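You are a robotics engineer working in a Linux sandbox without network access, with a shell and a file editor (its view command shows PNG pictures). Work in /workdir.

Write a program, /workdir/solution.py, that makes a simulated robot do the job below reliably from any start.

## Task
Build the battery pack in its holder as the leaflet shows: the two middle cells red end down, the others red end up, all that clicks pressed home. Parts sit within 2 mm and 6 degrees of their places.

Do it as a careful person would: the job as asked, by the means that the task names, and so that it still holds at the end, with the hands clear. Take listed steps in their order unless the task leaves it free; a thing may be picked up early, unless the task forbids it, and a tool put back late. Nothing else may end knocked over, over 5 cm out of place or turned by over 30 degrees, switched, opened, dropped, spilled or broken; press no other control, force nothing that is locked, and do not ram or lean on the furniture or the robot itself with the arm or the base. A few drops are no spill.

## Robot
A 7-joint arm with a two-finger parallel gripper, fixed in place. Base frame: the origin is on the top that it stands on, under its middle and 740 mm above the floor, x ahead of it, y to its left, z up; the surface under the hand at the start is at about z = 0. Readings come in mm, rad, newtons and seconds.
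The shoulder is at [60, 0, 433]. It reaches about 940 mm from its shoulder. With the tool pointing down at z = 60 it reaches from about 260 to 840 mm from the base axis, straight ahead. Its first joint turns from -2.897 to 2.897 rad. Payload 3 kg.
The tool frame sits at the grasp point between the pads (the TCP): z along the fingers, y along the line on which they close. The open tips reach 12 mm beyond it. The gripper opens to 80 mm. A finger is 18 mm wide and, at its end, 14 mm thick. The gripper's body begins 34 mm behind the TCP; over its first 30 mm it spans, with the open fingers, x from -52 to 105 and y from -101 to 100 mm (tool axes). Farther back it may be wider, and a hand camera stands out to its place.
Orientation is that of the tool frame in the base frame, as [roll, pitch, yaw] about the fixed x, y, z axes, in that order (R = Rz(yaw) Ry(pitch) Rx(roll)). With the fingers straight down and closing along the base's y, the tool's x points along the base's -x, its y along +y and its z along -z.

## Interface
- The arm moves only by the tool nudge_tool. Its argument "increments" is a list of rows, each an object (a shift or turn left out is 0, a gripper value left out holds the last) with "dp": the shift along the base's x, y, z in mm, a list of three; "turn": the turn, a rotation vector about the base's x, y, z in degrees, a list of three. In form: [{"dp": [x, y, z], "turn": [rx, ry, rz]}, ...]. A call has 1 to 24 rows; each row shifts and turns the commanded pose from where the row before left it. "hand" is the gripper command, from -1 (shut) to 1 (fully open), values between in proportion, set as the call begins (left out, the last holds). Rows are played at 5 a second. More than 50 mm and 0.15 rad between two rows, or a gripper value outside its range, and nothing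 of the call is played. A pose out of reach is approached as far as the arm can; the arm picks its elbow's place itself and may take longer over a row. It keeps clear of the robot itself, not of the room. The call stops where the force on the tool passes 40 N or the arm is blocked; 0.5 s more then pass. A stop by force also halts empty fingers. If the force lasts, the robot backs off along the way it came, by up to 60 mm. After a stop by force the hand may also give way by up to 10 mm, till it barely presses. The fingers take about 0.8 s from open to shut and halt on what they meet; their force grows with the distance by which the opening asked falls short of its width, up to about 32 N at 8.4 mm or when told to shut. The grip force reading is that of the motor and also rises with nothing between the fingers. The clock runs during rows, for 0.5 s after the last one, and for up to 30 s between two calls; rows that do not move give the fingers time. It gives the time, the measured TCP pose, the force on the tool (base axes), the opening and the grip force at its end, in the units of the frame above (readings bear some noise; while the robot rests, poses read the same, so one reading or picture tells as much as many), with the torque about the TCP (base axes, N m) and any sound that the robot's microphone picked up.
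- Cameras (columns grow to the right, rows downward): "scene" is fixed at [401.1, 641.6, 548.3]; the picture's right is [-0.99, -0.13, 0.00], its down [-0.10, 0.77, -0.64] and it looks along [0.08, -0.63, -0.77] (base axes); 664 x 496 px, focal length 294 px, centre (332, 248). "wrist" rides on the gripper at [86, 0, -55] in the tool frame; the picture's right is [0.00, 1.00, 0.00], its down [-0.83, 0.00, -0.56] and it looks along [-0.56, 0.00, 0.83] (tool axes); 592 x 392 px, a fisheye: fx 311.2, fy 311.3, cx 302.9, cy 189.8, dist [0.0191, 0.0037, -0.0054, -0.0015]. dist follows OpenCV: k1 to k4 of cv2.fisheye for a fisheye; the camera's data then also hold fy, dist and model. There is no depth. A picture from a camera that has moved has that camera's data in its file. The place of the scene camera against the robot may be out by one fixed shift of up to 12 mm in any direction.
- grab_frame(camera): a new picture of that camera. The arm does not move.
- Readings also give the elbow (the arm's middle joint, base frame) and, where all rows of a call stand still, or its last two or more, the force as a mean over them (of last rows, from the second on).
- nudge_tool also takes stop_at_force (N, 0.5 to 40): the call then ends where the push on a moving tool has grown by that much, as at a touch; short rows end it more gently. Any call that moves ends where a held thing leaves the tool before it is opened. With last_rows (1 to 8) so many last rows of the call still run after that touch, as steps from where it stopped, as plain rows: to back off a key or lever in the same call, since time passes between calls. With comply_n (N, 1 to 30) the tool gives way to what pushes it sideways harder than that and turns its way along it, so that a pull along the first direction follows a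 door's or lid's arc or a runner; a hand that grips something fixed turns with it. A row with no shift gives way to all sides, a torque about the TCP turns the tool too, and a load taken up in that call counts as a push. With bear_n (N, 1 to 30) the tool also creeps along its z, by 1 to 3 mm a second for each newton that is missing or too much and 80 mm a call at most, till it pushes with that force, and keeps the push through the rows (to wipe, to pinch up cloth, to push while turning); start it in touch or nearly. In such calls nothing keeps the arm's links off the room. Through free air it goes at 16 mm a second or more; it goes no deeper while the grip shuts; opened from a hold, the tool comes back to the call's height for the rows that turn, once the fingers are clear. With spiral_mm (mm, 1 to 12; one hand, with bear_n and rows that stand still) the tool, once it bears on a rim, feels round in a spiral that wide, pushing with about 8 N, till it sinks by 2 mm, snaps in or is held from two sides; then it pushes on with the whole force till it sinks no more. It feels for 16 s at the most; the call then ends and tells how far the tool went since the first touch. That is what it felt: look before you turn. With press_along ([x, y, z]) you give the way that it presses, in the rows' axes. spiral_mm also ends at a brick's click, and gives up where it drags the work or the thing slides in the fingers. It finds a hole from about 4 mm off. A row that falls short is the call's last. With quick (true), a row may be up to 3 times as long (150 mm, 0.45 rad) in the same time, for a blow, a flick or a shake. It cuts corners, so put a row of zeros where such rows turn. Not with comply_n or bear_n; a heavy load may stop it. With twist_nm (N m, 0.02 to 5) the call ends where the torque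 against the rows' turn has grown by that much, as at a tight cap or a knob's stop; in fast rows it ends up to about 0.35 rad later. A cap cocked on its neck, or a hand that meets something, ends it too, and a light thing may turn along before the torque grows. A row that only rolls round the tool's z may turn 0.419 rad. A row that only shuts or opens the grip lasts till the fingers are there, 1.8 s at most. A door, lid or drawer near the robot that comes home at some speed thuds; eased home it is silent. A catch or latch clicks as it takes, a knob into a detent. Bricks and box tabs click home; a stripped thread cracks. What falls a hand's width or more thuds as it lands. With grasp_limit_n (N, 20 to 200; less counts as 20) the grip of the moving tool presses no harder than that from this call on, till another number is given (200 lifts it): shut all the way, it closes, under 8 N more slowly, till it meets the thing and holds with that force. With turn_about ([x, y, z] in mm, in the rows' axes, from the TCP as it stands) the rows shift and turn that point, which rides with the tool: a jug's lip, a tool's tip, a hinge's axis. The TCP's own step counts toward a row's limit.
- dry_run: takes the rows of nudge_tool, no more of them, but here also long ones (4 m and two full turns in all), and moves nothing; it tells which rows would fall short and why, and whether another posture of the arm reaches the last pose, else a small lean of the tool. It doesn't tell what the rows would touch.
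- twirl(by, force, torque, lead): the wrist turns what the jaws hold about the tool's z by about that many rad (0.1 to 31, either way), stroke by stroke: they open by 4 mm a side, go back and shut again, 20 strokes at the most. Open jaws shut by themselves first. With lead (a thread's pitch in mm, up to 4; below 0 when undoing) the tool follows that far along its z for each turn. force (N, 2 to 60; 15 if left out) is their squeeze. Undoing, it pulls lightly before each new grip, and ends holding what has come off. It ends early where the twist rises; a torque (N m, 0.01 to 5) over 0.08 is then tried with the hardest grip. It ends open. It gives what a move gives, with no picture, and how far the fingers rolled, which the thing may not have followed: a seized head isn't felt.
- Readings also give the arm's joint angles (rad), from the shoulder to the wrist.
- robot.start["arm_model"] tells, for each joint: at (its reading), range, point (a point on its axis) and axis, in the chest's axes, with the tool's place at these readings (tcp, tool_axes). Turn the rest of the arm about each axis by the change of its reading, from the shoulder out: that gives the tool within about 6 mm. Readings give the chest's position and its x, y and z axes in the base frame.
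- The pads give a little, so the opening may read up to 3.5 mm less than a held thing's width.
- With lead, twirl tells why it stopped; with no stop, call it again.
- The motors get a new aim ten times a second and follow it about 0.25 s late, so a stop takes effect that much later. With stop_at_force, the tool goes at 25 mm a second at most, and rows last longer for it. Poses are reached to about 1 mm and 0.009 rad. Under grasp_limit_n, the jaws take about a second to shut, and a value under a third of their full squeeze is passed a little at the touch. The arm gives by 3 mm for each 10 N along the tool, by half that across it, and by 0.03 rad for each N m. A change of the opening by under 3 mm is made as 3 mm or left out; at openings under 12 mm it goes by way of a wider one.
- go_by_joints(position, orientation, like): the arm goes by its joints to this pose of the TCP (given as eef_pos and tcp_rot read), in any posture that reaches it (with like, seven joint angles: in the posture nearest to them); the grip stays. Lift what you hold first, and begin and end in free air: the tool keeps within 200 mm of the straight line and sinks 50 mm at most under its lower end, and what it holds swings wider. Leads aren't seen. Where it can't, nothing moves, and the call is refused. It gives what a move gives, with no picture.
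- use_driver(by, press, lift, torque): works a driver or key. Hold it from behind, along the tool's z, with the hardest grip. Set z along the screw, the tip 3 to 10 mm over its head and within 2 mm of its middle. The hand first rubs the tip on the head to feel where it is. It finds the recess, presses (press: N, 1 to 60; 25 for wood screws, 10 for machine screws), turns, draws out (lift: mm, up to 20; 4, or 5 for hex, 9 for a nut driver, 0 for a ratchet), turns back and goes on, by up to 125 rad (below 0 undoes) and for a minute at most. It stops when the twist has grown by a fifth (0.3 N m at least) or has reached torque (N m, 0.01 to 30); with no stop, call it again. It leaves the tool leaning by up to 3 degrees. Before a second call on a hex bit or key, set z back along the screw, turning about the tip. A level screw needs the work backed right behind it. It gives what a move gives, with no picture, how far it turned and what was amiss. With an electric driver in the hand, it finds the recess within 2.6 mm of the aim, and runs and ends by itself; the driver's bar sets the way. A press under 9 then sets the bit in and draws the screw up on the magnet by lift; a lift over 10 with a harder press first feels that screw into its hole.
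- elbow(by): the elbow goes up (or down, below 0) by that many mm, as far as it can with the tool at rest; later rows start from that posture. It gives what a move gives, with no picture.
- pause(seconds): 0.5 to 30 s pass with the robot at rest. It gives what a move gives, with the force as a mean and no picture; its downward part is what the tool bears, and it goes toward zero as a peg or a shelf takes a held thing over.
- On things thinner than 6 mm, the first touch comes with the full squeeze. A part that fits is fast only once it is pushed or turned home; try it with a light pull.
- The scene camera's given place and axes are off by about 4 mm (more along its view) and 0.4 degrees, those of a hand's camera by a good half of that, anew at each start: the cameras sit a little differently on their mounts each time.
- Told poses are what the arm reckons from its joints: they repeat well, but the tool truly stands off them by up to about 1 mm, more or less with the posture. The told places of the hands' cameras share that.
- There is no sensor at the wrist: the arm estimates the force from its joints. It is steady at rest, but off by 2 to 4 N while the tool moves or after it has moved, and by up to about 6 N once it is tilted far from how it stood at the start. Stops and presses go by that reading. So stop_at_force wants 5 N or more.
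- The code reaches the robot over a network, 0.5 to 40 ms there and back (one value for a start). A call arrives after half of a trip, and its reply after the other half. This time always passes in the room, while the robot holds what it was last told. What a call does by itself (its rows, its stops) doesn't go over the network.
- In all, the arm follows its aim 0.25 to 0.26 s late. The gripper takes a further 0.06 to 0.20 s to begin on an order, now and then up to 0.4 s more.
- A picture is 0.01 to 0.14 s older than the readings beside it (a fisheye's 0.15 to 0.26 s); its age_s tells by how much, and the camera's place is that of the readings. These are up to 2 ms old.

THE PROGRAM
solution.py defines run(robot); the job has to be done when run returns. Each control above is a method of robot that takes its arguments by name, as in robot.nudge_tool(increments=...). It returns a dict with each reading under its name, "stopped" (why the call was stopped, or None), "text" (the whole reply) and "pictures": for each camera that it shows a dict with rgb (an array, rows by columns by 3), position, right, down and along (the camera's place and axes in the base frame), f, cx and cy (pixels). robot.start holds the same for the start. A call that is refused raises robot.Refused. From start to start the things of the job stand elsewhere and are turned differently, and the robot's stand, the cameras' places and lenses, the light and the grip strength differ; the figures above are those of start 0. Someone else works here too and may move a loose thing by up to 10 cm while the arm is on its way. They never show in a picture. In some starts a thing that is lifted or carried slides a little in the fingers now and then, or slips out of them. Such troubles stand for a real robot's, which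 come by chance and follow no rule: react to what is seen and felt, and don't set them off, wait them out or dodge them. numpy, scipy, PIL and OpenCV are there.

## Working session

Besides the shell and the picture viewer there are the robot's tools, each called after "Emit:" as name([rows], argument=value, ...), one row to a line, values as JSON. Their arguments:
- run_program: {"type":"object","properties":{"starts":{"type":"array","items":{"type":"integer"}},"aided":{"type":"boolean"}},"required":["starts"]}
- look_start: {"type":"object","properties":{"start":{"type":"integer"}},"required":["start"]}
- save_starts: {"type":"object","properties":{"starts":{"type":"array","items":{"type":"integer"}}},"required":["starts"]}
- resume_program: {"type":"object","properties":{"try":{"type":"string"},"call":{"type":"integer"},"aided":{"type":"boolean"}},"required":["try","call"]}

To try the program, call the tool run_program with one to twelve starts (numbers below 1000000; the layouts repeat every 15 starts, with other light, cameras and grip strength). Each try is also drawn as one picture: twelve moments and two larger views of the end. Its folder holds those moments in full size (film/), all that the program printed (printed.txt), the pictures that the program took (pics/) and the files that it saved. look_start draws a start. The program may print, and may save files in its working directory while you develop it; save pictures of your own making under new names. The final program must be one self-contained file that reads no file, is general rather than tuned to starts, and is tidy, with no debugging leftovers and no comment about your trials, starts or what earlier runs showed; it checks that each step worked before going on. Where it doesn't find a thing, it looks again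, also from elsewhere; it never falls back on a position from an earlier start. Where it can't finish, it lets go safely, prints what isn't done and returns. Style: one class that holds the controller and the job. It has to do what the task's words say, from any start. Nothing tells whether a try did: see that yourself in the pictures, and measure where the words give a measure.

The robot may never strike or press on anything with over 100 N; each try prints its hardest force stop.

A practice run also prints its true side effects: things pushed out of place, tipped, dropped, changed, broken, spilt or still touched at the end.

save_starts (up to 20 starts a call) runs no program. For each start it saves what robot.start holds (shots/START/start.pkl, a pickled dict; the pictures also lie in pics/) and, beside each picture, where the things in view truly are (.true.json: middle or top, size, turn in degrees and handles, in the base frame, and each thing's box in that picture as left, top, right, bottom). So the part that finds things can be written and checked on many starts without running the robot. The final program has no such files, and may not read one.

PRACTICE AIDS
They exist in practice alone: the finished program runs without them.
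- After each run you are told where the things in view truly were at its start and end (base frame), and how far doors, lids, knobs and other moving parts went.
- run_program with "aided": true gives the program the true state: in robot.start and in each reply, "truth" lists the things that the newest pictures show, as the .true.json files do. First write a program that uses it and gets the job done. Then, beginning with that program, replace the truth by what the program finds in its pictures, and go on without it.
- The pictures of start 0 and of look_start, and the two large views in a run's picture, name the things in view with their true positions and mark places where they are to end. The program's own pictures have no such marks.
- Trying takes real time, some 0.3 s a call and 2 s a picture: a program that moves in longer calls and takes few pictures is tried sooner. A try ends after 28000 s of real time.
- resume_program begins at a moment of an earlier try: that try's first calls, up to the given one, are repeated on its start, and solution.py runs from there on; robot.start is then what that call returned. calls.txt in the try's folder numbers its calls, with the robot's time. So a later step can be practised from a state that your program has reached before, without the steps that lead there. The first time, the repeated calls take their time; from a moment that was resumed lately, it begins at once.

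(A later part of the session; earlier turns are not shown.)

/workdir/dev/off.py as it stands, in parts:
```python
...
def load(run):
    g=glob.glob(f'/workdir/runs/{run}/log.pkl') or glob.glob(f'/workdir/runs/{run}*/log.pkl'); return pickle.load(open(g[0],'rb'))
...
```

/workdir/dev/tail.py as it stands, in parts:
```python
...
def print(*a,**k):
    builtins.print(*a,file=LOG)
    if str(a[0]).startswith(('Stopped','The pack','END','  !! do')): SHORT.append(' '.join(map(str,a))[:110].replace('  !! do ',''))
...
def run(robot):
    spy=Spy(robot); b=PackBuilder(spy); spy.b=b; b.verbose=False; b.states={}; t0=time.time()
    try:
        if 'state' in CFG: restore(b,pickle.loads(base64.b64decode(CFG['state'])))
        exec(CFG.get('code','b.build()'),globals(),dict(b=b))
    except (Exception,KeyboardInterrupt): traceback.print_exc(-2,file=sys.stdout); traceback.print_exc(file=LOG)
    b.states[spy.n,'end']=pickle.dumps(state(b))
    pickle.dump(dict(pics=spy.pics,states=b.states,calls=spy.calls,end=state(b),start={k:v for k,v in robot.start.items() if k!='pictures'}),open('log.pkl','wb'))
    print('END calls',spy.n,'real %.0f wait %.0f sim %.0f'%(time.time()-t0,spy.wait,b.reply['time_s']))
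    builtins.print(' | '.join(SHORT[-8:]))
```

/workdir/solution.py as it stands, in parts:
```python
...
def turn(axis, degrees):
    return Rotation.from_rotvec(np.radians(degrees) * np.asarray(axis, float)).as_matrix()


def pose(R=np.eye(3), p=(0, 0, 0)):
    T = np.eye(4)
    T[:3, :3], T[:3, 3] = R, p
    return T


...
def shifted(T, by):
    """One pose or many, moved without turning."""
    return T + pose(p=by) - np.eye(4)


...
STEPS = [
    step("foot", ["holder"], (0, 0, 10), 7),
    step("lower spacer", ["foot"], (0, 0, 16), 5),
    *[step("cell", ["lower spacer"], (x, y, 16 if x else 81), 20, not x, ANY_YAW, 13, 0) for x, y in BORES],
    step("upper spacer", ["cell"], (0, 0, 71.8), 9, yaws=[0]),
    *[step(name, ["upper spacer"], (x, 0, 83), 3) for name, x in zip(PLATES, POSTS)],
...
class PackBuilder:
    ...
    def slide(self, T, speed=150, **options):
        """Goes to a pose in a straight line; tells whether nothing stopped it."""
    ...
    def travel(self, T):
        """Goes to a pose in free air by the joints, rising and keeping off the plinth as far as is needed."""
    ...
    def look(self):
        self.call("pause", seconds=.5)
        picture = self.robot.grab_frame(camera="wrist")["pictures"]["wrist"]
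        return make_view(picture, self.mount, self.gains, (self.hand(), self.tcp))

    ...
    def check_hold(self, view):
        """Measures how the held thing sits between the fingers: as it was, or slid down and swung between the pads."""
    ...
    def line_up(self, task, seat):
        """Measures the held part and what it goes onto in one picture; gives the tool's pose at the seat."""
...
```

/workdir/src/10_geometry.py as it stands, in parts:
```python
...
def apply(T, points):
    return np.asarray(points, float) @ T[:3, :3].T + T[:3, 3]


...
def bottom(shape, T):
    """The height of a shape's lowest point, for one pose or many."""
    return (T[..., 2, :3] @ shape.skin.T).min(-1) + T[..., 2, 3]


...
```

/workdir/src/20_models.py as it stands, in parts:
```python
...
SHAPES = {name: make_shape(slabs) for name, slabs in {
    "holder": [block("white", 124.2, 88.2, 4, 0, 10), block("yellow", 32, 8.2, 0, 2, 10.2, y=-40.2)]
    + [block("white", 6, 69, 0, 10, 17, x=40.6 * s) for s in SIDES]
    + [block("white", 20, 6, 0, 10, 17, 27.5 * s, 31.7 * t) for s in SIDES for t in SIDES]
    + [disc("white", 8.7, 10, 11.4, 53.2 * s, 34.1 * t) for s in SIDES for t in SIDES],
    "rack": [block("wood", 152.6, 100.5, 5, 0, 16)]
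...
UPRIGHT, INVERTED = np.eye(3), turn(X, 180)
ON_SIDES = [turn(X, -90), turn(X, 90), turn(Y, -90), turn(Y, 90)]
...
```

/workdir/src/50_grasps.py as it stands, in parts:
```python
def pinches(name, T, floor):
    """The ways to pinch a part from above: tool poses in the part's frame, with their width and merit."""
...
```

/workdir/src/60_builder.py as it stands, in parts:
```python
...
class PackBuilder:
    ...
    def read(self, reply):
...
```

```bash
cd /workdir && cat > /tmp/t.py <<'E'
exec(open('/workdir/dev/off.py').read())
L=load('025_start33')
for key in sorted(L['states']):
    if key[0] in (65,112,120,137,144,152,177,1085,1094) :
        S=pickle.loads(L['states'][key]); print(key,[(t['name'],None if t['T'] is None else apply(t['T'],SHAPES[t['name']].middle).round()) for t in S['things'] if t['name'] in('cap','fuse','board')])
for s in (30,33,36,38,39,43):
    L=load('025_start%d'%s); C=L['calls']
    for i,(n,name,k,r) in enumerate(C):
        if abs(k.get('hand',0)+.68)<.001:
            print(s,n,[(c[3]['gripper_width'],c[3]['gripper_force']) for c in C[i-1:i+9] if c[1]!='grab_frame'])
E
timeout 100 python /tmp/t.py; grep -h -A12 -E "=== do 13" runs/025_start{30,38,39,43}/log.txt runs/024*/log.txt | grep -E "sunk|pushed|hold|snap" | cut -c1-170
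```

```text
(65, 'survey') [('fuse', array([453.,  68.,  14.])), ('board', array([414., 287.,  16.])), ('cap', None)]
(112, 'locate') [('fuse', array([453.,  68.,  14.])), ('board', array([414., 287.,  16.])), ('cap', array([198.,   9.,   5.]))]
(120, 'pick') [('fuse', array([454.,  69.,  14.])), ('board', array([414., 287.,  16.])), ('cap', array([198.,   9.,   5.]))]
(120, 'plan_shift') [('fuse', array([454.,  69.,  14.])), ('board', array([414., 287.,  16.])), ('cap', array([198.,   9.,   5.]))]
(137, 'locate') [('fuse', array([470.,  52.,  11.])), ('board', array([414., 287.,  16.])), ('cap', array([198.,   9.,   5.]))]
(144, 'pick') [('fuse', array([470.,  52.,   2.])), ('board', array([414., 287.,  16.])), ('cap', array([198.,   9.,   5.]))]
(144, 'plan_shift') [('fuse', array([470.,  52.,   2.])), ('board', array([414., 287.,  16.])), ('cap', array([198.,   9.,   5.]))]
(152, 'locate') [('fuse', array([470.,  52.,   2.])), ('board', array([414., 287.,  16.])), ('cap', array([198.,   9.,   5.]))]
(177, 'do') [('fuse', array([470.,  52.,   2.])), ('board', array([310., 275.,   5.])), ('cap', array([198.,   9.,   5.]))]
(177, 'locate') [('fuse', array([470.,  52.,   2.])), ('board', array([310., 275.,   5.])), ('cap', array([198.,   9.,   5.]))]
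(1085, 'do') [('fuse', array([470.,  52.,   2.])), ('board', array([550., 195.,  93.])), ('cap', array([451.,  72.,   5.]))]
(1085, 'locate') [('fuse', array([470.,  52.,   2.])), ('board', array([550., 195.,  93.])), ('cap', array([451.,  72.,   5.]))]
(1094, 'locate') [('fuse', array([470.,  52.,   2.])), ('board', array([550., 195.,  93.])), ('cap', array([451.,  72.,   5.]))]
(1094, 'plan_insertion') [('fuse', array([470.,  52.,   2.])), ('board', array([550., 195.,  93.])), ('cap', array([451.,  72.,   5.]))]
(1094, 'plan_shift') [('fuse', array([470.,  52.,   2.])), ('board', array([550., 195.,  93.])), ('cap', array([451.,  72.,   5.]))]
30 1325 [(27.3, 0.1), (14.0, 4.9), (14.0, 4.7), (14.0, 5.3), (14.0, 5.7), (14.0, 5.7), (15.4, 12.1), (15.4, 12.7)]
33 1111 [(27.9, 0.0), (10.5, 29.4), (27.5, 0.2), (27.5, 0.1), (27.5, 0.1), (27.5, 0.1), (27.5, 0.0), (27.5, 0.2), (27.5, 0.1)]
36 1521 [(28.3, 0.2), (10.1, 30.1), (28.0, 0.1), (28.0, 0.0), (28.0, 0.1), (28.0, 0.0), (28.0, 0.1), (28.0, 0.0), (28.0, 0.0)]
36 1538 [(28.0, 0.0), (13.6, 5.7), (13.6, 6.1), (13.6, 5.9), (13.6, 5.4), (13.6, 6.0), (15.0, 9.9), (15.4, 11.3)]
38 1346 [(28.2, 0.0), (13.3, 3.3), (13.9, 3.8), (13.9, 4.4), (13.9, 4.1), (13.9, 4.8), (15.2, 9.2), (15.2, 9.4)]
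39 1240 [(28.4, 0.1), (12.7, 1.2), (13.8, 4.6), (13.8, 4.9), (13.8, 4.3), (13.8, 4.8), (14.9, 9.1), (15.1, 9.7)]
43 1215 [(28.0, 0.0), (9.8, 43.6), (27.6, 0.1), (27.6, 0.1), (27.6, 0.0), (27.6, 0.0), (27.6, 0.1), (27.6, 0.1), (27.6, 0.1)]
43 1232 [(27.6, 0.2), (14.0, 5.9), (14.0, 5.9), (14.0, 5.8), (14.0, 5.7), (14.0, 5.8), (15.0, 15.7), (15.4, 15.5)]
    hold@1050 still 0.20 [-0.2 -0.  -0.1] [-0.  0. -0.] | slid 0.37 [2.2 0.2 0. ] [-0.7  3.6  0.9] | true [1.9 2.8 1.2] SLID
    hold@1076 still 0.88 [0.1 0.5 0.1] [-0.1 -0.   0.2] | slid 0.88 [-0.8  0.4  0.8] [-0.5 -0.3  0.3] | true [0.1 0.7 0.5] 
    hold@1079 still 0.87 [ 0.  -0.1  0. ] [-0.1  0.   0.1] | slid 0.88 [-0.5 -0.1  0.5] [-0.2  0.1  0.1] | true [ 0.2 -0.7  0.4] 
    sunk@1081 [-0.8  0.4  5.5] F [ 4.1 -2.2  3.7]
    hold@1059 still 0.92 [-0.2 -0.2 -0.1] [ 0.1  0.2 -0.1] | slid 0.92 [-0.7 -0.1  0.4] [0.  0.7 0. ] | true [ 1.2 -0.2  0.2] 
    hold@1085 still 0.91 [-0.  -0.3 -0. ] [ 0. -0. -0.] | slid 0.92 [-0.6 -0.2  0.5] [ 0.1  0.4 -0. ] | true [ 0.5 -0.1  0.3] 
    hold@1088 still 0.90 [-0.1  0.1 -0. ] [ 0. -0. -0.] | slid 0.91 [-0.4  0.1  0.3] [ 0.   0.4 -0. ] | true [ 0.6 -0.5 -0.1] 
    hold@902 still 0.83 [ 0. -0.  0.] [-0.   0.3  0.1] | slid 0.88 [ 0.5 -0.1 -0.6] [0.  3.7 0.2] | true [ 0.8 -0.4  0.1] 
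    hold@929 still 0.91 [-0.   0.1 -0. ] [-0.1 -0.   0.1] | slid 0.91 [-0.2  0.1  0.1] [-0.2 -0.4  0.1] | true [-0.  -0.1  0.1] 
    hold@932 still 0.87 [ 0. -0.  0.] [-0.1 -0.   0.1] | slid 0.88 [-0.3 -0.   0.3] [-0.2  0.3  0.1] | true [0.3 0.2 0.2] 
    hold@986 still 0.88 [-0.  -0.3 -0. ] [-0.2  0.   0.2] | slid 0.87 [-0.3 -0.3  0.3] [-0.3  0.3  0.2] | true [ 1.  -0.9 -0.8] 
    hold@989 still 0.88 [0. 0. 0.] [-0.1  0.   0.1] | slid 0.90 [ 0.8  0.  -0.5] [-0.   1.2  0. ] | true [ 1.  -0.5 -0.7] 
    sunk@991 [ 0.4 -0.8  2.7] F [-2.5  0.7  2.6]
      995 nudge_tool {} [ 421.5 -271.7  108.7] F [-4.3  1.5  8.5] w 17.8  heard: snap
    pushed@995 [ 0.5 -0.9 -0.1] F [-4.3  1.5  8.5]
```

```bash
cd /workdir && cat dev/make.py; cat dev/x1.py | head -30; awk '/=== do 13/{c++} c==1' runs/025_start43/log.txt | sed '/=== do 14/,$d' | cut -c1-150; grep -E "sunk|spiral|pushed|snap" runs/024*/log.txt | head -8 | cut -c1-150; for s in 30 38 39; do awk '/=== do 13/{c++} c>=1' runs/025_start$s/log.txt | sed '/=== do 14/,$d' | grep -E "sunk|pushed|snap|spiral" | cut -c1-150; done
```

```text
"""make.py [final] | [code=...] [verbose=1] [from=RUN:CALL:METHOD]"""
import glob,sys,pickle,base64
src=''.join(open(f).read() for f in sorted(glob.glob('/workdir/src/*.py')))
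if sys.argv[1:]!=['final']:
    cfg=dict(a.split('=',1) for a in sys.argv[1:])
    if 'code' in cfg and cfg['code'].endswith('.py'): cfg['code']=open(cfg['code']).read()
    if 'from' in cfg:
        r,n,m=cfg.pop('from').split(':'); cfg['call']=int(n)
        L=pickle.load(open(glob.glob(f'/workdir/runs/{r}*/log.pkl')[0],'rb')); cfg['state']=base64.b64encode(pickle.dumps(L['end']) if m=='end' else L['states'][int(n),m]).decode()
    src+='\nCFG=%r\n'%cfg+open('/workdir/dev/tail.py').read()
open('/workdir/solution.py','w').write(src); compile(src,'s','exec')
def probe(b,goal,limit,low,stepmm=1.):
    out=[]
    for i in range(26):
        b.slide(shifted(b.aim,-Z*stepmm),10)
        F=np.array(b.reply['ft_force']); z=b.tcp[2,3]-goal[2,3]
        out.append('%.1f/%.0f%s'%(z,F[2],'*' if 'heard' in b.reply['text'] else ''))
        if F[2]>limit or z<low or b.reply['stopped']: break
    print('    probe',' '.join(out),'xy',(b.tcp-goal)[:2,3].round(1),'F',F)
def sink(b,task,goal,probe=probe):
    b.slide(shifted(goal,-Z*3),6,stop_at_force=8); b.note('sunk',goal)
    if task.name=='fuse': probe(b,goal,22,-2)
    if task.name=='fuse' and b.tcp[2,3]-goal[2,3]>4: return False
    if task.name=='fuse': b.slide(shifted(b.tcp,Z*0),10)
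    return True
PackBuilder.sink=sink
def push(b,thing,top,opening,yaw,probe=probe):
    P=b.holder.T@pose(tool_turn(yaw),np.r_[top[:2],top[2]+12.3])
    alt=P@pose(turn(Z,180)); q,ok=b.reach(np.array([P,alt])); P=[P,alt][np.argmin(abs(q[:,6]-b.q[6])+100*~ok)]
    b.grip(opening); b.travel(shifted(P,Z*30)); b.slide(shifted(P,Z*8),25,stop_at_force=7); b.slide(shifted(P,-Z*3),6,stop_at_force=6)
    print('  push',thing.name); probe(b,P,31,-6,1.2)
    b.slide(shifted(P,Z*35),60); b.grip(50)
for k,top,opening in ((13,(-24.4,0,110.4),0),(14,(5.6,0,104.8),0),(15,(5,0,94),42),(16,(0,0,115),20),(17,(0,0,125.7),0)):
    task=STEPS[k]; thing=b.named(task.name)[0]
    for attempt in range(4):
        try:
            b.locate(thing); plan=b.plan_insertion(thing,task)
            if not plan: b.shift(thing,task); continue
            b.pick(thing,plan); b.insert(task,plan.place); break
        except RuntimeError as e:
            b.recover()
=== do 13 fuse call 964 t 1311
  locate@964 fuse c=[ 474.9 -549.     2.3] up=[1. 0. 0.] yaw -19.3 truth d=[ 0.9  1.  -0.7] yaw 39.0 tilt 90 
  plan_insertion@971 w 19 gap 6 tcp(part) [13.8 -0.  16.7] tilt 30 cam -30 -> [ 411. -261.   92.] up [ 0. -0.  1.] 
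  pick@971 w 17.8 off [0.4 0.1 0.3] [0.1 0.2 0.1] 
    hold@986 still 0.88 [-0.  -0.3 -0. ] [-0.2  0.   0.2] | slid 0.87 [-0.3 -0.3  0.3] [-0.3  0.3  0.2] | true [ 1.  -0.9 -0.8] 
    base [ 0.9  0.2 -0. ] 0.1
    hold@989 still 0.88 [0. 0. 0.] [-0.1  0.   0.1] | slid 0.90 [ 0.8  0.  -0.5] [-0.   1.2  0. ] | true [ 1.  -0.5 -0.7] 
    base [ 0.5  0.5 -0. ] -0.0
    sunk@991 [ 0.4 -0.8  2.7] F [-2.5  0.7  2.6]
      995 nudge_tool {} [ 421.5 -271.7  108.7] F [-4.3  1.5  8.5] w 17.8  heard: snap
    pushed@995 [ 0.5 -0.9 -0.1] F [-4.3  1.5  8.5]
    inspect@1005 q 0.76 [-0.2 -0.2  1.2] [2.4 0.7 1.8]  d=[ 0.8  0.9 -1.7] yaw -45.0 tilt 0
    sunk@765 [-0.9  0.7  7.8] F [ 2.7 -1.   6.5]
      773 nudge_tool {} [588.9 198.  108.6] F [ 3.3 -1.2 13.2] w 17.6  heard: snap
    sunk@847 [-0.4  0.8  1.8] F [ 0.6 -0.2  2.2]
      869 nudge_tool {} [546.4 196.2 116.5] F [-4.4 -2.4 24.3] w 0.0  heard: snap
    sunk@958 [-0.   1.  11.1] F [ 0.2 -0.8  0.4]
      978 nudge_tool {} [544.7 196.  105.2] F [-5.5 -3.  19.8] w 42.5  heard: snap
    sunk@1019 [ 0.2 -0.4  2.1] F [-0.7  0.9  1.7]
      1036 nudge_tool {} [549.9 195.8 127.6] F [-1.9  0.3 12.4] w 19.8  heard: snap
    sunk@1081 [-0.8  0.4  5.5] F [ 4.1 -2.2  3.7]
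      1091 nudge_tool {} [590.8 195.3 109. ] F [ 4.9 -3.  17.9] w 17.8  heard: snap
    pushed@1091 [-0.6  0.6 -0.7] F [ 4.9 -3.  17.9]
    sunk@1090 [0.4 0.4 4.5] F [-1.2 -0.5  6.8]
      1097 nudge_tool {} [ 421.7 -271.4  108.7] F [ 0.1 -1.8 13.6] w 18.0  heard: snap
    pushed@1097 [ 1.   0.4 -1.5] F [ 0.1 -1.8 13.6]
    sunk@934 [-0.4  0.3  5.1] F [1.6 0.4 4.4]
      941 nudge_tool {} [ 554.7 -277.3  109.7] F [ 0.4  0.2 10.4] w 17.6  heard: snap
    pushed@941 [-0.3  0.2 -0.4] F [ 0.4  0.2 10.4]
```

```bash
cd /workdir && timeout 60 python - <<'E'
import pickle
L=pickle.load(open('runs/025_start43/log.pkl','rb')); print([k for k in L['states'] if 960<k[0]<1010])
E
cat > dev/x3.py <<'E'
task=STEPS[13]; thing=b.held
seat=min([b.holder.T@task.seat@pose(turn(Z,y)) for y in task.yaws],key=lambda s:norm((s@inv(thing.in_hand))[:3,3]-[421.5,-271.7,108.7]))
b.travel(shifted(seat,Z*(task.entry+25))@inv(thing.in_hand))
for above,speed in (6,25),(3,15):
    goal=b.line_up(task,seat); b.slide(shifted(goal,Z*(task.entry+above)),speed,stop_at_force=7)
H=b.holder.T[:3,:3]
def touch(off,b=b,goal=goal,H=H):
    b.slide(shifted(goal,H@off+Z*8.5),15); idle=b.force[2]; out=[]
    for i in range(12):
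        b.slide(shifted(b.aim,-Z*.8),10); out.append('%.1f/%.0f'%(b.tcp[2,3]-goal[2,3],b.force[2]-idle))
        if b.force[2]-idle>5.5 or b.clicked: break
    print('off',off[:2],'at',(H.T@(b.tcp-goal)[:3,3]).round(1),'F',(H.T@b.force).round(1),' '.join(out))
    b.slide(shifted(b.aim,Z*(goal[2,3]+8.5-b.aim[2,3])),15)
for x in (0,.5,1,1.5,2,2.7,-.5,-1,-1.5,-2,-2.7): touch(np.array([x,0,0.]))
for y in (.7,1.4,2.1,-.7,-1.4,-2.1): touch(np.array([0,y,0.]))
b.check_hold(b.look())
E
python dev/make.py code=dev/x3.py from=025_start43:$(timeout 60 python -c "
import pickle
L=pickle.load(open('runs/025_start43/log.pkl','rb')); print([k[0] for k in L['states'] if 960<k[0]<1010 and k[1]=='insert'][0])"):insert; grep -c . solution.py; grep -o "'call': [0-9]*" solution.py
```

```text
[(964, 'do'), (964, 'locate'), (971, 'plan_insertion'), (971, 'pick'), (981, 'insert'), (1005, 'do'), (1005, 'locate')]
1444
'call': 981
```

Emit:
resume_program(try="025_start43", call=981, aided=true)

```text
start 43: the program ran to its end; ended at 1338 s after 0 calls; force stops 0; side effects: bp fuse is still touched; picture: runs/026_start43/film.png
truly, at the start (base frame, mm): pack foot middle [651.0, -582.0, 6.0], turned -151.0 degrees; lower cell spacer middle [546.0, -628.0, 10.0], turned -138.0 degrees; lithium cell middle [270.0, -122.0, 33.0], turned 81.0 degrees; lithium cell middle [335.0, 72.0, 33.0], turned 30.0 degrees; lithium cell middle [318.0, -114.0, 37.0], turned -79.0 degrees; lithium cell middle [381.0, -23.0, 33.0], turned -35.0 degrees; lithium cell middle [349.0, -439.0, 33.0], turned -127.0 degrees; lithium cell middle [491.0, -228.0, 33.0], turned -3.0 degrees; upper cell spacer middle [474.0, -424.0, 7.0], turned -122.0 degrees; wide bus plate middle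 [401.0, -386.0, 8.0], turned -95.0 degrees; narrow bus plate middle [711.0, -301.0, 8.0], turned 4.0 degrees; insulating plate middle [216.0, -172.0, 18.0], turned -58.0 degrees; protection board middle [517.0, -298.0, 10.0], turned 67.0 degrees; red fuse middle [333.0, -284.0, 6.0], turned 5.0 degrees; charge indicator middle [475.0, -117.0, 7.0], turned 147.0 degrees; pack sleeve middle [659.0, -429.0, 28.0], turned 152.0 degrees
truly, at the end (base frame, mm): pack foot middle [428.0, -279.0, 15.0], turned 135.0 degrees; lower cell spacer middle [428.0, -279.0, 26.0], turned -45.0 degrees; lithium cell middle [453.0, -286.0, 48.0], turned 12.0 degrees; lithium cell middle [435.0, -303.0, 48.0], turned 177.0 degrees; lithium cell middle [404.0, -272.0, 48.0], turned -52.0 degrees; lithium cell middle [420.0, -288.0, 48.0], turned 83.0 degrees; upper cell spacer middle [428.0, -279.0, 79.0], turned -45.0 degrees; wide bus plate middle [421.0, -271.0, 91.0], turned 135.0 degrees; narrow bus plate middle [444.0, -294.0, 91.0], turned -45.0 degrees; insulating plate middle [428.0, -279.0, 87.0], turned -45.0 degrees; protection board middle [428.0, -279.0, 94.0], turned -45.0 degrees; red fuse middle [474.0, -550.0, 27.0], turned -70.0 degrees; charge indicator middle [475.0, -117.0, 7.0], turned 147.0 degrees; pack sleeve middle [659.0, -429.0, 28.0], turned 152.0 degrees; pack lid middle [593.0, -244.0, 16.0], turned -41.0 degrees; dust cap middle [575.0, -325.0, 6.0], turned -128.0 degrees
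Traceback (most recent call last):
  File "<string>", line 2, in <module>
  File "<string>", line 2, in <lambda>
NameError: name 'thing' is not defined
END calls 981 real 0 wait 0 sim 1338
```

```bash
cd /workdir && sed -i "s/exec(CFG.get('code','b.build()'),globals(),dict(b=b))/globals()['b']=b; exec(CFG.get('code','b.build()'),globals())/" dev/tail.py && sed -i 's/^H=b.holder/HH=b.holder/; s/H=H)/H=HH)/' dev/x3.py && python dev/make.py code=dev/x3.py from=025_start43:981:insert
```

```text
(no output)
```

Emit:
resume_program(try="025_start43", call=981, aided=true)

```text
start 43: the program ran to its end; ended at 1493 s after 198 calls; force stops 0; side effects: bp fuse is still touched; picture: runs/027_start43/film.png
truly, at the start (base frame, mm): pack foot middle [651.0, -582.0, 6.0], turned -151.0 degrees; lower cell spacer middle [546.0, -628.0, 10.0], turned -138.0 degrees; lithium cell middle [270.0, -122.0, 33.0], turned 81.0 degrees; lithium cell middle [335.0, 72.0, 33.0], turned 30.0 degrees; lithium cell middle [318.0, -114.0, 37.0], turned -79.0 degrees; lithium cell middle [381.0, -23.0, 33.0], turned -35.0 degrees; lithium cell middle [349.0, -439.0, 33.0], turned -127.0 degrees; lithium cell middle [491.0, -228.0, 33.0], turned -3.0 degrees; upper cell spacer middle [474.0, -424.0, 7.0], turned -122.0 degrees; wide bus plate middle [401.0, -386.0, 8.0], turned -95.0 degrees; narrow bus plate middle [711.0, -301.0, 8.0], turned 4.0 degrees; insulating plate middle [216.0, -172.0, 18.0], turned -58.0 degrees; protection board middle [517.0, -298.0, 10.0], turned 67.0 degrees; red fuse middle [333.0, -284.0, 6.0], turned 5.0 degrees; charge indicator middle [475.0, -117.0, 7.0], turned 147.0 degrees; pack sleeve middle [659.0, -429.0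, 28.0], turned 152.0 degrees
truly, at the end (base frame, mm): pack foot middle [428.0, -279.0, 15.0], turned 135.0 degrees; lower cell spacer middle [428.0, -279.0, 26.0], turned -45.0 degrees; lithium cell middle [404.0, -273.0, 48.0], turned -52.0 degrees; upper cell spacer middle [428.0, -279.0, 79.0], turned -45.0 degrees; wide bus plate middle [420.0, -272.0, 90.0], turned 135.0 degrees; narrow bus plate middle [443.0, -294.0, 90.0], turned -45.0 degrees; insulating plate middle [428.0, -279.0, 87.0], turned -45.0 degrees; protection board middle [427.0, -279.0, 97.0], turned -41.0 degrees; red fuse middle [410.0, -264.0, 111.0], turned -45.0 degrees; charge indicator middle [475.0, -117.0, 7.0], turned 147.0 degrees; pack sleeve middle [659.0, -429.0, 28.0], turned 152.0 degrees; dust cap middle [575.0, -325.0, 6.0], turned -128.0 degrees; parts board middle [247.0, -222.0, 8.0], turned -58.0 degrees; cell board middle [336.0, -95.0, 8.0], turned -45.0 degrees; leaflet middle [695.0, -88.0, 133.0], turned -46.0 degrees
END calls 1179 real 1037 wait 1036 sim 1493
```

```bash
cd /workdir; cut -c1-200 runs/027_start43/log.txt
```

```text
    hold@986 still 0.90 [-0.  -0.3 -0. ] [-0.1  0.   0.1] | slid 0.89 [-0.  -0.3  0.2] [-0.2  1.2  0.1] | true [ 0.5 -0.6 -1.4] 
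    base [ 0.6  0.5 -0. ] 0.0
    hold@989 still 0.91 [0. 0. 0.] [-0.1  0.   0.1] | slid 0.91 [0.2 0.  0. ] [-0.1  0.8  0.1] | true [ 0.9 -1.1 -0.8] 
    base [1.1 0.4 0. ] -0.0
off [0. 0.] at [-0.1  0.1  4. ] F [-2.8 -0.7  8.5] 7.9/1 6.8/0 6.9/0 6.3/1 5.3/2 4.8/3 4.7/4 4.0/6
off [0.5 0. ] at [0.1 0.  4. ] F [-3.5 -0.6  7.6] 8.3/0 7.3/0 6.3/1 5.7/2 5.1/3 4.8/4 4.6/4 4.0/7
off [1. 0.] at [0.6 0.1 3.8] F [-3.5 -1.   9.2] 7.4/0 7.6/0 6.4/-0 5.8/2 5.3/2 4.9/4 4.1/6 3.8/7
off [1.5 0. ] at [ 1.4 -0.   3.1] F [-3.  -1.5  8.3] 7.3/-0 7.4/-0 6.1/0 5.0/1 3.8/1 3.9/1 3.4/3 3.3/5 3.1/7
off [2. 0.] at [2.4 0.1 2.6] F [-3.6 -0.5  8.8] 7.3/-0 6.3/-1 6.5/-1 5.5/1 4.2/-0 3.6/0 3.4/2 3.4/3 3.1/5 2.6/7
off [2.7 0. ] at [ 2.4 -0.   2.6] F [-4.2 -0.9  8.1] 8.2/0 6.7/1 6.7/1 5.6/0 4.5/1 3.5/0 3.5/0 3.1/3 3.0/4 2.6/7
off [-0.5  0. ] at [0.3 0.1 2.9] F [-4.2 -0.5  8.2] 8.1/0 7.1/0 6.1/0 4.8/0 5.0/1 4.1/1 3.2/1 3.1/4 3.1/4 2.9/6
off [-1.  0.] at [-0.7  0.   3.2] F [-4.1 -0.7  7.5] 8.1/0 7.0/0 7.1/0 5.5/1 4.5/1 3.7/1 3.6/1 3.4/4 3.2/7
off [-1.5  0. ] at [-1.1  0.3  3. ] F [-2.7 -1.5  7.8] 8.0/0 7.0/1 6.2/1 6.3/1 4.7/1 3.8/1 3.5/4 3.5/4 3.0/7
off [-2.  0.] at [-1.6  0.1  3.2] F [-3.3 -0.4  8.2] 7.6/-0 7.7/-0 6.6/0 5.5/1 4.2/1 4.3/1 3.7/2 3.6/4 3.2/7
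off [-2.7  0. ] at [-2.3  0.   3. ] F [-2.6 -0.8  7.6] 8.0/1 6.9/0 7.0/0 5.8/0 4.8/0 3.9/2 4.0/1 3.7/4 3.0/6
off [0.  0.7] at [0.3 0.9 3.2] F [-3.5 -1.   8.8] 8.6/-0 7.2/-1 6.1/-0 5.5/-0 5.3/0 4.1/1 3.7/3 3.6/5 3.2/8
off [0.  1.4] at [-0.4  2.   3.1] F [-3.3 -1.   8. ] 7.6/1 7.7/1 6.5/1 5.6/1 4.3/1 4.5/1 3.5/2 3.4/5 3.1/7
off [0.  2.1] at [-0.3  1.9  3.2] F [-3.8  0.   7.4] 8.0/0 6.7/1 6.9/1 5.8/1 4.7/1 3.6/1 3.8/1 3.5/4 3.2/7
off [ 0.  -0.7] at [ 0.  -0.4  3.1] F [-3.8 -1.3  7.1] 8.6/-0 7.3/0 6.0/0 5.0/-0 5.2/0 3.9/0 3.4/2 3.5/4 3.1/6
off [ 0.  -1.4] at [-0.2 -1.2  3.2] F [-2.9 -1.   7.8] 7.5/0 7.8/0 6.7/1 5.5/0 4.4/1 4.5/1 3.6/2 3.5/5 3.2/7
off [ 0.  -2.1] at [-0.1 -2.1  3. ] F [-3.9 -0.9  7.8] 8.1/1 7.0/1 7.1/1 5.7/1 4.9/0 3.9/1 4.0/1 3.8/4 3.0/7
    hold@1179 still 0.88 [0.1 0.1 0. ] [ 0.3  0.  -0.3] | slid 0.91 [ 2.2 -0.  -1.4] [ 0.7  2.4 -0.5] | true [ 0.3 -0.8 -0.9] 
END calls 1179 real 1037 wait 1036 sim 1493
```

```bash
cd /workdir
cat > /tmp/t.py <<'E'
exec(open('/workdir/dev/off.py').read())
def lying(name,R):
    sh=SHAPES[name]; T=pose(R); return shifted(T,-Z*bottom(sh,T))
for name,R in [('fuse',ON_SIDES[2]),('insulating plate',UPRIGHT),('board',UPRIGHT),('cap',UPRIGHT),('cap',ON_SIDES[0]),('wide bus plate',UPRIGHT),('cell',ON_SIDES[0])]:
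    T=lying(name,R); G,w,sw,m=pinches(name,T,0); P=T@G
    tilt=np.degrees(np.arccos(np.clip(-P[:,2,2],-1,1))).round()
    area=np.exp((m+P[:,2,2])/.6)
    print(name)
    for ww in np.unique(w.round(1)):
        print('  w',ww,' '.join('%d:%.0f-%.0f'%(t,area[(w.round(1)==ww)&(tilt==t)].min(),area[(w.round(1)==ww)&(tilt==t)].max()) for t in (0,15,30,45) if ((w.round(1)==ww)&(tilt==t)).any()))
    if name=='fuse':
        k=np.argmin(norm(G[:,:3,3]-[-12.7,-12.7,12.2],axis=1)); print(G[k,:3,3],area[k])
        k=np.argmin(norm(G[:,:3,3]-[-13.8,0,16.7],axis=1)); print(G[k,:3,3],area[k])
E
timeout 100 python /tmp/t.py
```

```text
fuse
  w 11.8 0:14-57 15:5-20 30:4-9 45:2-6
  w 19.0 0:13-34 15:4-16 30:4-6 45:2-5
[11.1 -9.  12.2] 16.603333432060644
[11.1 -0.  15.2] 26.2034187895792
insulating plate
  w 48.0 0:2-23 15:1-4
  w 66.0 0:4-24 15:1-4
board
  w 4.2 0:10-80 15:7-51 30:4-25 45:2-19
  w 7.8 0:14-126 15:8-96 30:3-64 45:2-45
  w 16.0 0:9-17 15:7-14 30:7-9
  w 21.6 0:5-17 15:4-16 30:3-14 45:4-12
cap
  w 15.8 0:24-87 15:20-65 30:19-50 45:8-37
cap
  w 15.8 0:45-96 15:3-96 30:13-87 45:11-72
wide bus plate
  w 7.8 0:24-128 15:20-111 30:4-96 45:16-94
cell
  w 18.4 0:9-137 15:1-146 30:5-148 45:3-125
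```

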